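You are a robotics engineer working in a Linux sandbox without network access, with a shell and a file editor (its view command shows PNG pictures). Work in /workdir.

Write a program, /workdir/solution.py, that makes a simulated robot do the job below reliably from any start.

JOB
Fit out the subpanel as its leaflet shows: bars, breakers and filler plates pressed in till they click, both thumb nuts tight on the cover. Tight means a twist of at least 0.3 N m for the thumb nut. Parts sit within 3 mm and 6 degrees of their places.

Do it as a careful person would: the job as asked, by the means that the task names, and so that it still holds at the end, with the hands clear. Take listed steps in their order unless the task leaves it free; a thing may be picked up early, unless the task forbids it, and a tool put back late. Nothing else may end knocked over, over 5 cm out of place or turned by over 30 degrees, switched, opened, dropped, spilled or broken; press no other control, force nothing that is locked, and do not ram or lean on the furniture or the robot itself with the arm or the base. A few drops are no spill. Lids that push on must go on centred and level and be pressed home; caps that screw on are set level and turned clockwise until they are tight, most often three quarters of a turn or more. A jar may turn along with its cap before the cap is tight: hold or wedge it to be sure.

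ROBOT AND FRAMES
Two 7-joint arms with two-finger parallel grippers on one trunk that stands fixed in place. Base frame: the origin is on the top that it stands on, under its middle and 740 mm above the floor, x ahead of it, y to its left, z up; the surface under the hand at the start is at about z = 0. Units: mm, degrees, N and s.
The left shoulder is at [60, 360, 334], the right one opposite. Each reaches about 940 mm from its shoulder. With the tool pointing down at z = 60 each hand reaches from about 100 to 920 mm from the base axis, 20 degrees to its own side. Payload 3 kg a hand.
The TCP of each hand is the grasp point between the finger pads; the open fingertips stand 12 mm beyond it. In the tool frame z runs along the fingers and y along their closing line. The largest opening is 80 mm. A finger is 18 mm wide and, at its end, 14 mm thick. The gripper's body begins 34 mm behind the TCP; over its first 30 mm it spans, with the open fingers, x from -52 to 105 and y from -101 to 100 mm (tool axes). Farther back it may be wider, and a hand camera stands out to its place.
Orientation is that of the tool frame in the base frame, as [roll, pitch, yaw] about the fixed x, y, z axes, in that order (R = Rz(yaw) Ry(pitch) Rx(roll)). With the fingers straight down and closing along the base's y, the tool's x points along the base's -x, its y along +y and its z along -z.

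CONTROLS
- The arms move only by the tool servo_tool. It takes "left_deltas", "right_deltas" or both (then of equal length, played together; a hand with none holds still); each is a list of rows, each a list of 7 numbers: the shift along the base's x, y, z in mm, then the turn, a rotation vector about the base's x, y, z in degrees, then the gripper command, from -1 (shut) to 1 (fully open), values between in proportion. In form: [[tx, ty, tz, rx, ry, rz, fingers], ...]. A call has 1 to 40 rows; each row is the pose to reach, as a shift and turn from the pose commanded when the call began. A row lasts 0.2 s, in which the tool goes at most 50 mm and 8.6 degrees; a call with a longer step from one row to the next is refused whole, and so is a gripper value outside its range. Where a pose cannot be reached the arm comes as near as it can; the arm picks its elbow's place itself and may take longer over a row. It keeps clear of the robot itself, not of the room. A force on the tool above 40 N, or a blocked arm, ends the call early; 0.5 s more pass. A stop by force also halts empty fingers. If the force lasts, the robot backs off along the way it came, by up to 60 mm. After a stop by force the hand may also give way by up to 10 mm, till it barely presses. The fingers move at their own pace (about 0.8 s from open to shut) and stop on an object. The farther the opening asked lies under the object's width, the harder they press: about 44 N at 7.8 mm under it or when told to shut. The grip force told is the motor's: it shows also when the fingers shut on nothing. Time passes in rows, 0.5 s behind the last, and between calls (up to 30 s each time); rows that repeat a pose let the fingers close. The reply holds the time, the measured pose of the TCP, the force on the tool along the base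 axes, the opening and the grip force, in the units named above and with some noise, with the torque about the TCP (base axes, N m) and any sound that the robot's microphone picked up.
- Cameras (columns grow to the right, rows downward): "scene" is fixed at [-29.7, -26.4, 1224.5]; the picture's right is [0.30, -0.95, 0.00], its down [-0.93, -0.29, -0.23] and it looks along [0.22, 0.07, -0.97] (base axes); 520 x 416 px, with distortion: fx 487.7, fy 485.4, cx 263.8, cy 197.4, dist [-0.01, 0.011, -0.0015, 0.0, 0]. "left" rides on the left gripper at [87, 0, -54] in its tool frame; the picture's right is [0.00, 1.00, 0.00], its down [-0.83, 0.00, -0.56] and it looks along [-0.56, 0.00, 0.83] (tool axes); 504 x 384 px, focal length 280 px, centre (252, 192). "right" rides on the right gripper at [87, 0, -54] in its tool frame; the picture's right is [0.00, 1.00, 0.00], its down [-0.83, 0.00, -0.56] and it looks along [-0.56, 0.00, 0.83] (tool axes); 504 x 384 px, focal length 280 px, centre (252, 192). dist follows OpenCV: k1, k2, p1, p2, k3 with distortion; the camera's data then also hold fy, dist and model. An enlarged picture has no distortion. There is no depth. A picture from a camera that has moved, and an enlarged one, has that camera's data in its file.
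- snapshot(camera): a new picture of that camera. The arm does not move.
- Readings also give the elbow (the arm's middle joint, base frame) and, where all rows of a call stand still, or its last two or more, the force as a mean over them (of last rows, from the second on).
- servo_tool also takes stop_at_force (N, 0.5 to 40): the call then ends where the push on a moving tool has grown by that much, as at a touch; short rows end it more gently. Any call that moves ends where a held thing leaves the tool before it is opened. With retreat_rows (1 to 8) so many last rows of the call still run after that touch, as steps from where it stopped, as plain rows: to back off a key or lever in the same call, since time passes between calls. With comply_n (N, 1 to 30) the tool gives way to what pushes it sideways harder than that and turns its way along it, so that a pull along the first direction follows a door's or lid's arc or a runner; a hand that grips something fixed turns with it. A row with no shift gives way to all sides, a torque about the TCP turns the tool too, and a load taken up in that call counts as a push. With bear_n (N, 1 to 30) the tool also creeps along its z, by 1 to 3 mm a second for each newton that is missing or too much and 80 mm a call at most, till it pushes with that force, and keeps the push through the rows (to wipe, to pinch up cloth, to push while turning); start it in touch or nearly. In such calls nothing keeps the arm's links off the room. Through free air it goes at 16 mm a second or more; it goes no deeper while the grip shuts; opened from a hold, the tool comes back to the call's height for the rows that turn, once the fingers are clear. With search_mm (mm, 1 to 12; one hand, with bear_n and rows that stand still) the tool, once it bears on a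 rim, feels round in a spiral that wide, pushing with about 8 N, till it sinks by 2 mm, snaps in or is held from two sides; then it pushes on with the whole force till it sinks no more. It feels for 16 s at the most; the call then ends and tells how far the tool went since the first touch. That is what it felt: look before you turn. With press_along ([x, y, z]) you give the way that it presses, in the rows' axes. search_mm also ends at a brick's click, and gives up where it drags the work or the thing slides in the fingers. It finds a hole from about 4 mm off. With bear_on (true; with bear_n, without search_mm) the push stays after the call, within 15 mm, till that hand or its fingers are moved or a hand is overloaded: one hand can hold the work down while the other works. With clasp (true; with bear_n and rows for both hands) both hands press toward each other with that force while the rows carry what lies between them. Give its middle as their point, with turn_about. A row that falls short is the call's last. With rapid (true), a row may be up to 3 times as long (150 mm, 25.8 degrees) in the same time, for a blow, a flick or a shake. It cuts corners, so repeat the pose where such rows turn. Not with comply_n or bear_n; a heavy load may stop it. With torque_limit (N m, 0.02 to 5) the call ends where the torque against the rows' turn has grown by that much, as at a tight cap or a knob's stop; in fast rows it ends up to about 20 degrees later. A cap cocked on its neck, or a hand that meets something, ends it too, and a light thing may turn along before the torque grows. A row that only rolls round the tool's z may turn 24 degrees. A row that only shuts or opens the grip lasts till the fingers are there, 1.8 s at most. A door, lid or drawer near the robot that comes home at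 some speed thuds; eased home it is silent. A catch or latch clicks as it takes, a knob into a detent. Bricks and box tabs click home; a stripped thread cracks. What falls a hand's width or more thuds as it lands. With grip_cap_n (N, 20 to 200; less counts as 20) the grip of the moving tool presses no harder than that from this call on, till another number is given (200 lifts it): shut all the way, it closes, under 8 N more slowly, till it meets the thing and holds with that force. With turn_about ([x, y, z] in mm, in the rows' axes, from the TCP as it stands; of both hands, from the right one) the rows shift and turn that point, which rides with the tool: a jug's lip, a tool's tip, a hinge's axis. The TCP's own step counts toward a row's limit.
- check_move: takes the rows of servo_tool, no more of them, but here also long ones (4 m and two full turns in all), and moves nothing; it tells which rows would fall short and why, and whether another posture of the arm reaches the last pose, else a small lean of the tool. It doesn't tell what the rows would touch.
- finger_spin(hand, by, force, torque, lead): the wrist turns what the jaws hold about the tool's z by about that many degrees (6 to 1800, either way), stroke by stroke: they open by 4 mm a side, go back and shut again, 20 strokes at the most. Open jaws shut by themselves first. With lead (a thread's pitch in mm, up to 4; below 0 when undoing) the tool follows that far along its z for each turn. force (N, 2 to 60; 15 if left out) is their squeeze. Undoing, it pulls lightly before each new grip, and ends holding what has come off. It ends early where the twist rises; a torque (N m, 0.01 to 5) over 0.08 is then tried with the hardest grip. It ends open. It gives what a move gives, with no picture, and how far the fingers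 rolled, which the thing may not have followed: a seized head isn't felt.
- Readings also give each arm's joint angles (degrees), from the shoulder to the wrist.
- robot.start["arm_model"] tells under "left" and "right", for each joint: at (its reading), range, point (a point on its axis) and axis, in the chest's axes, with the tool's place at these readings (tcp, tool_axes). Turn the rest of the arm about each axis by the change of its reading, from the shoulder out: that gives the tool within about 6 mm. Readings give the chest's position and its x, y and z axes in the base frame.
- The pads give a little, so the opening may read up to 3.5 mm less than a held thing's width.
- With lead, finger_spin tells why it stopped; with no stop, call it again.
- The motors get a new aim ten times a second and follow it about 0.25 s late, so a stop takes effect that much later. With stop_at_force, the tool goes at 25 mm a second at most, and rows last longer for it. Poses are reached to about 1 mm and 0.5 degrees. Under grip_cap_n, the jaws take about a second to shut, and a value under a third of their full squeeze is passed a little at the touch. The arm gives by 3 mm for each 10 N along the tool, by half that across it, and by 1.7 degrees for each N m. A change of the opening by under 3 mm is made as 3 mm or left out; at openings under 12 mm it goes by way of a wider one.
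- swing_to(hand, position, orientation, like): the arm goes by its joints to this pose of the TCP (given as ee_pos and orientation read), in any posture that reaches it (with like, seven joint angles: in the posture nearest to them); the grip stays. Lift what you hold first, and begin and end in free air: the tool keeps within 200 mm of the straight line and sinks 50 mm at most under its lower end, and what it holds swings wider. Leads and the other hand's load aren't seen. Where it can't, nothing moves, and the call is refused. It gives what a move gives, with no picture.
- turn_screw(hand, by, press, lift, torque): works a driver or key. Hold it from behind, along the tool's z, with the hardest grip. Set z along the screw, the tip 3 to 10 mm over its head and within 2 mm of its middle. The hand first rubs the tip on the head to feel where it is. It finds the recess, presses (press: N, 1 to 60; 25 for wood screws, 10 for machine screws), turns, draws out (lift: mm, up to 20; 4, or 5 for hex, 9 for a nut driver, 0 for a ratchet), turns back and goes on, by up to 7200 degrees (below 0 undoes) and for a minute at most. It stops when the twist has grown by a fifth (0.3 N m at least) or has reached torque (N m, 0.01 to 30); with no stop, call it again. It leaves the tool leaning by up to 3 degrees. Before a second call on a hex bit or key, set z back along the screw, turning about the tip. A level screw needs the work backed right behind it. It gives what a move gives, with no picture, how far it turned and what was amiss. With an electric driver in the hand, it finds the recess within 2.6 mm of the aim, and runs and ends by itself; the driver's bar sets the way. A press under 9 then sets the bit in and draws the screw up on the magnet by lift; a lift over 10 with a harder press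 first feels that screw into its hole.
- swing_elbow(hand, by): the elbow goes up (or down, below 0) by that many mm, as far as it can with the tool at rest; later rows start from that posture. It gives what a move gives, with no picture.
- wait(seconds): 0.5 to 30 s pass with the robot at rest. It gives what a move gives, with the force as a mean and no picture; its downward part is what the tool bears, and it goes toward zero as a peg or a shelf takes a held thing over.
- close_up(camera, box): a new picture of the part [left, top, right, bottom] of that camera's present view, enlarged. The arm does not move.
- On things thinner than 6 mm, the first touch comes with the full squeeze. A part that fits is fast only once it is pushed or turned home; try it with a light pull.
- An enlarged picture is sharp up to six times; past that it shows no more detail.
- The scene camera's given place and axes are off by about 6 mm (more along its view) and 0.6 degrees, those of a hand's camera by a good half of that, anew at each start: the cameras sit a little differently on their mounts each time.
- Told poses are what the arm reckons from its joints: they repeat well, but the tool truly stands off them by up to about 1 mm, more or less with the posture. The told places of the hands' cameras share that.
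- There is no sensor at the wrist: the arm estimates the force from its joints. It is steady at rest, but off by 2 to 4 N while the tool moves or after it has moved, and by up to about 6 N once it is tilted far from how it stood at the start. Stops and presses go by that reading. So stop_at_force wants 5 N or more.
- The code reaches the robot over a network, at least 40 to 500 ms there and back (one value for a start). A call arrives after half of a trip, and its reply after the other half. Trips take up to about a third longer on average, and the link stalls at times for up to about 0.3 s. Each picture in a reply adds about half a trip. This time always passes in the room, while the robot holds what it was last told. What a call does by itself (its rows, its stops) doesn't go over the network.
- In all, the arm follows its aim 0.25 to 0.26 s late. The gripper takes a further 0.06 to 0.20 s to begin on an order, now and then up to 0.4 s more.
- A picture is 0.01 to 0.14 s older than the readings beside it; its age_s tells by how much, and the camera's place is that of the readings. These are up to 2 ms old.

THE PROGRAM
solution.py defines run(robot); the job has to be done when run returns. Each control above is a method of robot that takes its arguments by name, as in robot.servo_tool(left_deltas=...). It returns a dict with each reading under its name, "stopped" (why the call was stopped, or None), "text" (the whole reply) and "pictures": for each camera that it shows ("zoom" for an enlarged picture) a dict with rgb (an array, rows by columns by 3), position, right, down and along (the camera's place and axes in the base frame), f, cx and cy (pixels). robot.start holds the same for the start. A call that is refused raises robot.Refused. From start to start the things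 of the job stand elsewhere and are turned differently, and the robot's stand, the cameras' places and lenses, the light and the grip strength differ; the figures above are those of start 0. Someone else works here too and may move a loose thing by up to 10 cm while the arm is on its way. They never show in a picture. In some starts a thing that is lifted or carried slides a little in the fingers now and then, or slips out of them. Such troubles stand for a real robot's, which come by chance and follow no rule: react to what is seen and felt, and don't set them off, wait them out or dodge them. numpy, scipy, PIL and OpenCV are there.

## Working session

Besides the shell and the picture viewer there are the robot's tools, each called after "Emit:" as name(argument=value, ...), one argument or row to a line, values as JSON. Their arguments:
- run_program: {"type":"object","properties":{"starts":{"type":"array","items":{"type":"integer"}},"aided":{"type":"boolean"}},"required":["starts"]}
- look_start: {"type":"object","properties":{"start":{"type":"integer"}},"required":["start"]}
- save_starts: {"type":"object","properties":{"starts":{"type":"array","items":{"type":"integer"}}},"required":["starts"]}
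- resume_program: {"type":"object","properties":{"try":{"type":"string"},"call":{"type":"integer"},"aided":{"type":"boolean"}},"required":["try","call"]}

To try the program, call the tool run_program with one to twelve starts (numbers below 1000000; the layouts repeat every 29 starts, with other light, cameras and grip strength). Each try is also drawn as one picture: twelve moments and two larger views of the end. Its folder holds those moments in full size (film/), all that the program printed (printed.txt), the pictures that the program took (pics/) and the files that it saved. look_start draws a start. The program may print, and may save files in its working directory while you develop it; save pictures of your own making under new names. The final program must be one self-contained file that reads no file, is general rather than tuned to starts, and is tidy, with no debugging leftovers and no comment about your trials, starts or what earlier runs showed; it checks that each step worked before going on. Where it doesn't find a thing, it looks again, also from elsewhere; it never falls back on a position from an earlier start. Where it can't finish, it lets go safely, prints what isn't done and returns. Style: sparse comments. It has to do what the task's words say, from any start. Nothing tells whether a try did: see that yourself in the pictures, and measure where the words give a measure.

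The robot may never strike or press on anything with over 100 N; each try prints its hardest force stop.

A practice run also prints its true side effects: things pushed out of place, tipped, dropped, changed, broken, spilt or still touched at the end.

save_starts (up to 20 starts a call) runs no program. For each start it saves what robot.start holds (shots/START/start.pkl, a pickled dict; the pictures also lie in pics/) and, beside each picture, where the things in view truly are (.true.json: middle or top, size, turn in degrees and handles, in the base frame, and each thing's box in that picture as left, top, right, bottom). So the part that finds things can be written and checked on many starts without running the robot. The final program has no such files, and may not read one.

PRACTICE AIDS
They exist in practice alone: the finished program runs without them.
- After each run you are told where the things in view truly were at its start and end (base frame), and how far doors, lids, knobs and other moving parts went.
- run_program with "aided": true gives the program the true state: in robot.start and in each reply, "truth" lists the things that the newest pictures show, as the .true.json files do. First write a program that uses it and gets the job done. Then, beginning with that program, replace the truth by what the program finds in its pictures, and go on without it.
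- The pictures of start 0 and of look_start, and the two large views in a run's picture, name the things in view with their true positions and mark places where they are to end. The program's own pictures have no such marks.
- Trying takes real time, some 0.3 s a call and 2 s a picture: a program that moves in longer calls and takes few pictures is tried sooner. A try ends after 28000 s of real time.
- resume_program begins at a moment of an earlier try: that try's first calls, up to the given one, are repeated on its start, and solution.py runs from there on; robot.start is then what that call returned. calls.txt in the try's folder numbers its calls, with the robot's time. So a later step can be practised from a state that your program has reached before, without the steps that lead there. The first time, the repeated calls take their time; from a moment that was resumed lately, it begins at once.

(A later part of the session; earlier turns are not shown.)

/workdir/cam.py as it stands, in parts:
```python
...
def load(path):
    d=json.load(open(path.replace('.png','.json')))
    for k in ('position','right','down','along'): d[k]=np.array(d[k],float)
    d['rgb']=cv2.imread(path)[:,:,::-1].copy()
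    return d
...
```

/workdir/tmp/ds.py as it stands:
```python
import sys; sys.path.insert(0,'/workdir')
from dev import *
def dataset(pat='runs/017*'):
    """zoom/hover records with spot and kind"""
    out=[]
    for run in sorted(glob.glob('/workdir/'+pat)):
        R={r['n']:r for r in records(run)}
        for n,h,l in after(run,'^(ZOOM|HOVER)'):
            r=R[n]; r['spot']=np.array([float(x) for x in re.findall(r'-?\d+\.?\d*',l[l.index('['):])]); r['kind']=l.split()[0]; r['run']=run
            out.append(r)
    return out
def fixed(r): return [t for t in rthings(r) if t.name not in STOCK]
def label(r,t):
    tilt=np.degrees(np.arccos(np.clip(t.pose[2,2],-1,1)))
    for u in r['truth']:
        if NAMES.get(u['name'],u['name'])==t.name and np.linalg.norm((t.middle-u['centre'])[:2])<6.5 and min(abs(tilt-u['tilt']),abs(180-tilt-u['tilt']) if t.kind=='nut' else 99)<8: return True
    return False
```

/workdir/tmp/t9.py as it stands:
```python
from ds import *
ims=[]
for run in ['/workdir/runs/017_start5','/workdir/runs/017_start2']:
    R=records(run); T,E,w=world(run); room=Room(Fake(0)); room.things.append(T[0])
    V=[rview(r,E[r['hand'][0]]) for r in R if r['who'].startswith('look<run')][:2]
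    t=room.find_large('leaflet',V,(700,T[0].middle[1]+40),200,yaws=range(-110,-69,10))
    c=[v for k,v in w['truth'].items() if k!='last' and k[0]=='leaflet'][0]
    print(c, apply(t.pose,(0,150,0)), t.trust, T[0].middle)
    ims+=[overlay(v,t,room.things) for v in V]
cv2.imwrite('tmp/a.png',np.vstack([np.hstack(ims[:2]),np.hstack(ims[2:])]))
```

View /workdir/tmp/a.png

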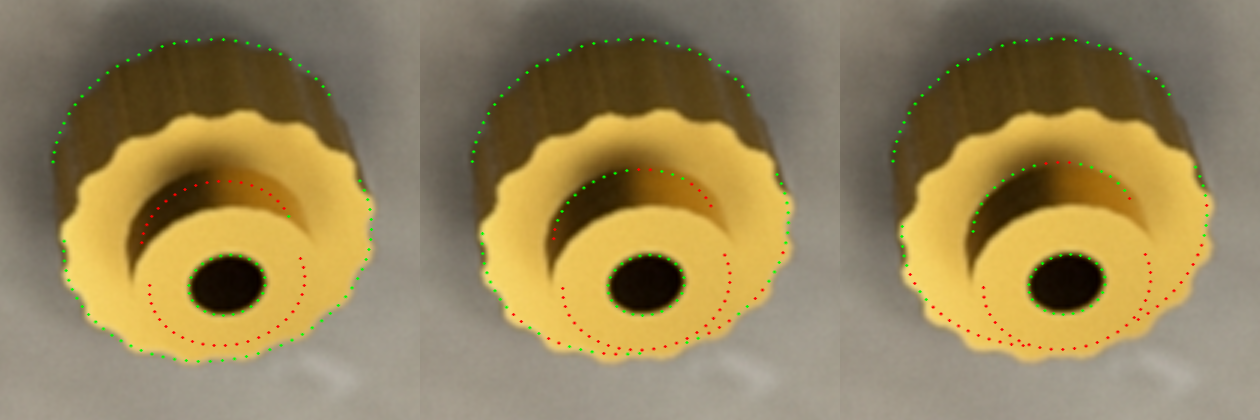

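```bash
cd /workdir && export OMP_NUM_THREADS=1 && python3 tmp/t9.py
```

```text
{'name': 'subpanel leaflet', 'centre': [659.0, 289.0, 133.0], 'size': [420.0, 193.0, 265.0], 'yaw': -90.0, 'tilt': 0, 'foot_top_z': [0.0, 265.0]} [632.88 290.04 132.44] 0.45904851801500113 [324.18 199.95  40.58]
{'name': 'subpanel leaflet', 'centre': [671.0, 108.0, 133.0], 'size': [420.0, 193.0, 265.0], 'yaw': -90.0, 'tilt': 0, 'foot_top_z': [0.0, 265.0]} [868.25 398.12 132.43] 0.10134008168370465 [325.48  99.79  40.68]
```

View /workdir/tmp/a.png

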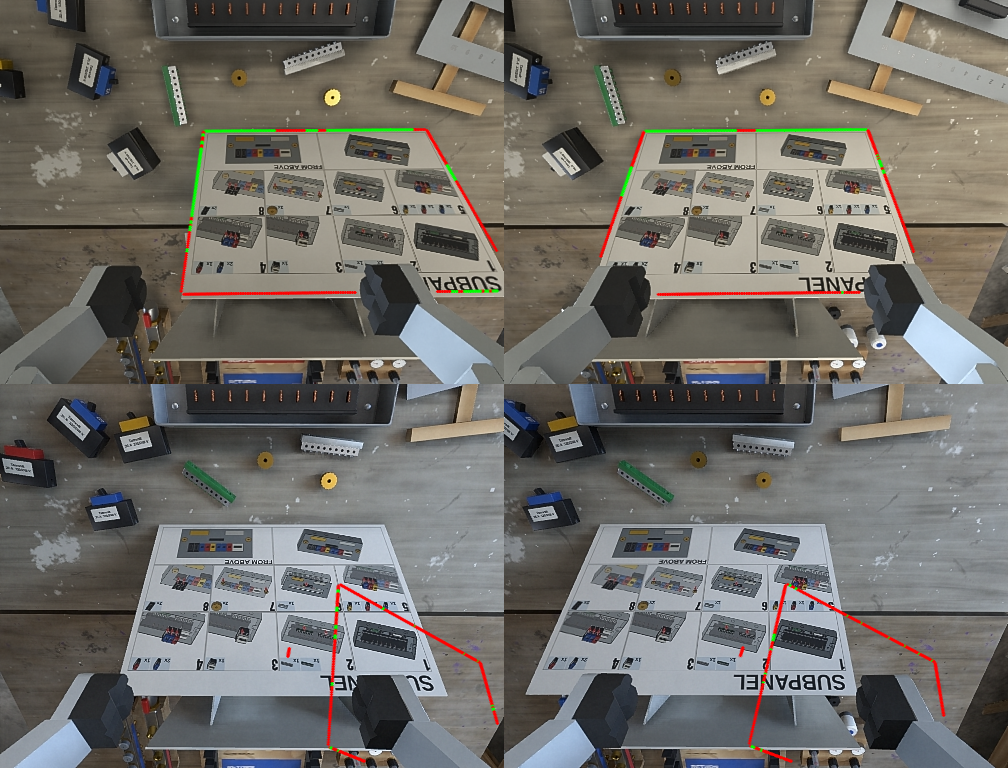

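```bash
cd /workdir
grep -h -o "heard.*" runs/016_start*/log.txt | sort | uniq -c | sort -rn | head; grep -h "left the tool" -A2 runs/016_start4/log.txt | cut -c1-220 | head -12; python3 - <<'E'
import pickle
s=pickle.load(open('/workdir/shots/0/start.pkl','rb')); print(list(s))
E
grep -h "   gauge" runs/016_start*/log.txt | awk '{print $3}' | sort -n | tr '\n' ' '
```

```text
      4 heard: snap
      1 heard: snap stops so far: 1, the hardest at 40 N
# 153 r move<pick<g 209.2 [ 301.5 -348.6  104.7] F [-0.2  0.1 -2.9] w 18.9  stopped in row 8 (right hand): the held thing left the tool; the commanded pose is now the measured one
# 154 r look<gauge<g close_up
   gauge 0.1s 0.26 [ 0.    0.   59.85] [-0.71 -0.   -0.71]
--
# 216 r move<pick<g 330.0 [ 520.7 -210.7   93.7] F [ 0.5  1.1 -0.5] w 0.9  stops so far: 1, the hardest at 40 N stopped in row 8 (right hand): the held thing left the tool; the commanded pose is now the measured one
# 217 r look<gauge<g close_up
   gauge 0.1s 0.27 [ 2. 17. 29.] [-1. -0. -0.]
--
# 320 r move<pick<g 517.2 [ 486.5 -366.1   94. ] F [ 0.1  0.3 -0.4] w 23.0  stops so far: 3, the hardest at 47 N stopped in row 7 (right hand): the held thing left the tool; the commanded pose is now the measured one
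# 321 r look<gauge<g close_up
   gauge 0.2s 0.3 [ 4.85  0.   59.85] [-0.71 -0.   -0.71]
['stopped', 'text', 't', 'left_ee_pos', 'left_orientation', 'left_wrist_force', 'left_wrist_torque', 'left_width', 'left_gripper_force', 'left_joint angles', 'left_elbow', 'right_ee_pos', 'right_orientation', 'right_wrist_force', 'right_wrist_torque', 'right_width', 'right_gripper_force', 'right_joint angles', 'right_elbow', 'chest position', 'chest axes', 'pictures', 'arm_model']
0.0 0.0 0.26 0.27 0.28 0.3 0.45 0.47 0.54 0.68 0.69 0.7 0.71 0.73 0.76 0.77 0.77 0.78 0.79 0.8 0.8 0.8 0.81 0.81 0.82 0.82 0.82 0.82 0.83 0.84 0.84 0.85 0.85 0.87 0.87 0.87 0.88 0.88 0.88 0.89 0.89 0.89 0.89 0.9 0.9 0.9 0.9 0.9 0.9 0.91 0.91 0.91 0.91 0.92 0.93 0.93 0.93 0.93 0.93 0.93 0.93 0.93 0.93 0.94 0.94 0.95 0.95 0.95 0.95 0.95 0.95 0.95 0.96 0.96 0.96 0.96 0.97 0.97 0.97 0.97 0.97 0.97 0.97 0.98 0.98 0.98 0.98 0.98 0.98 0.98 0.98 0.98 0.98 0.99 0.99 0.99 1.0 1.0 1.0 1.0 1.0 1.0 1.0 1.0 1.0 1.0 
```

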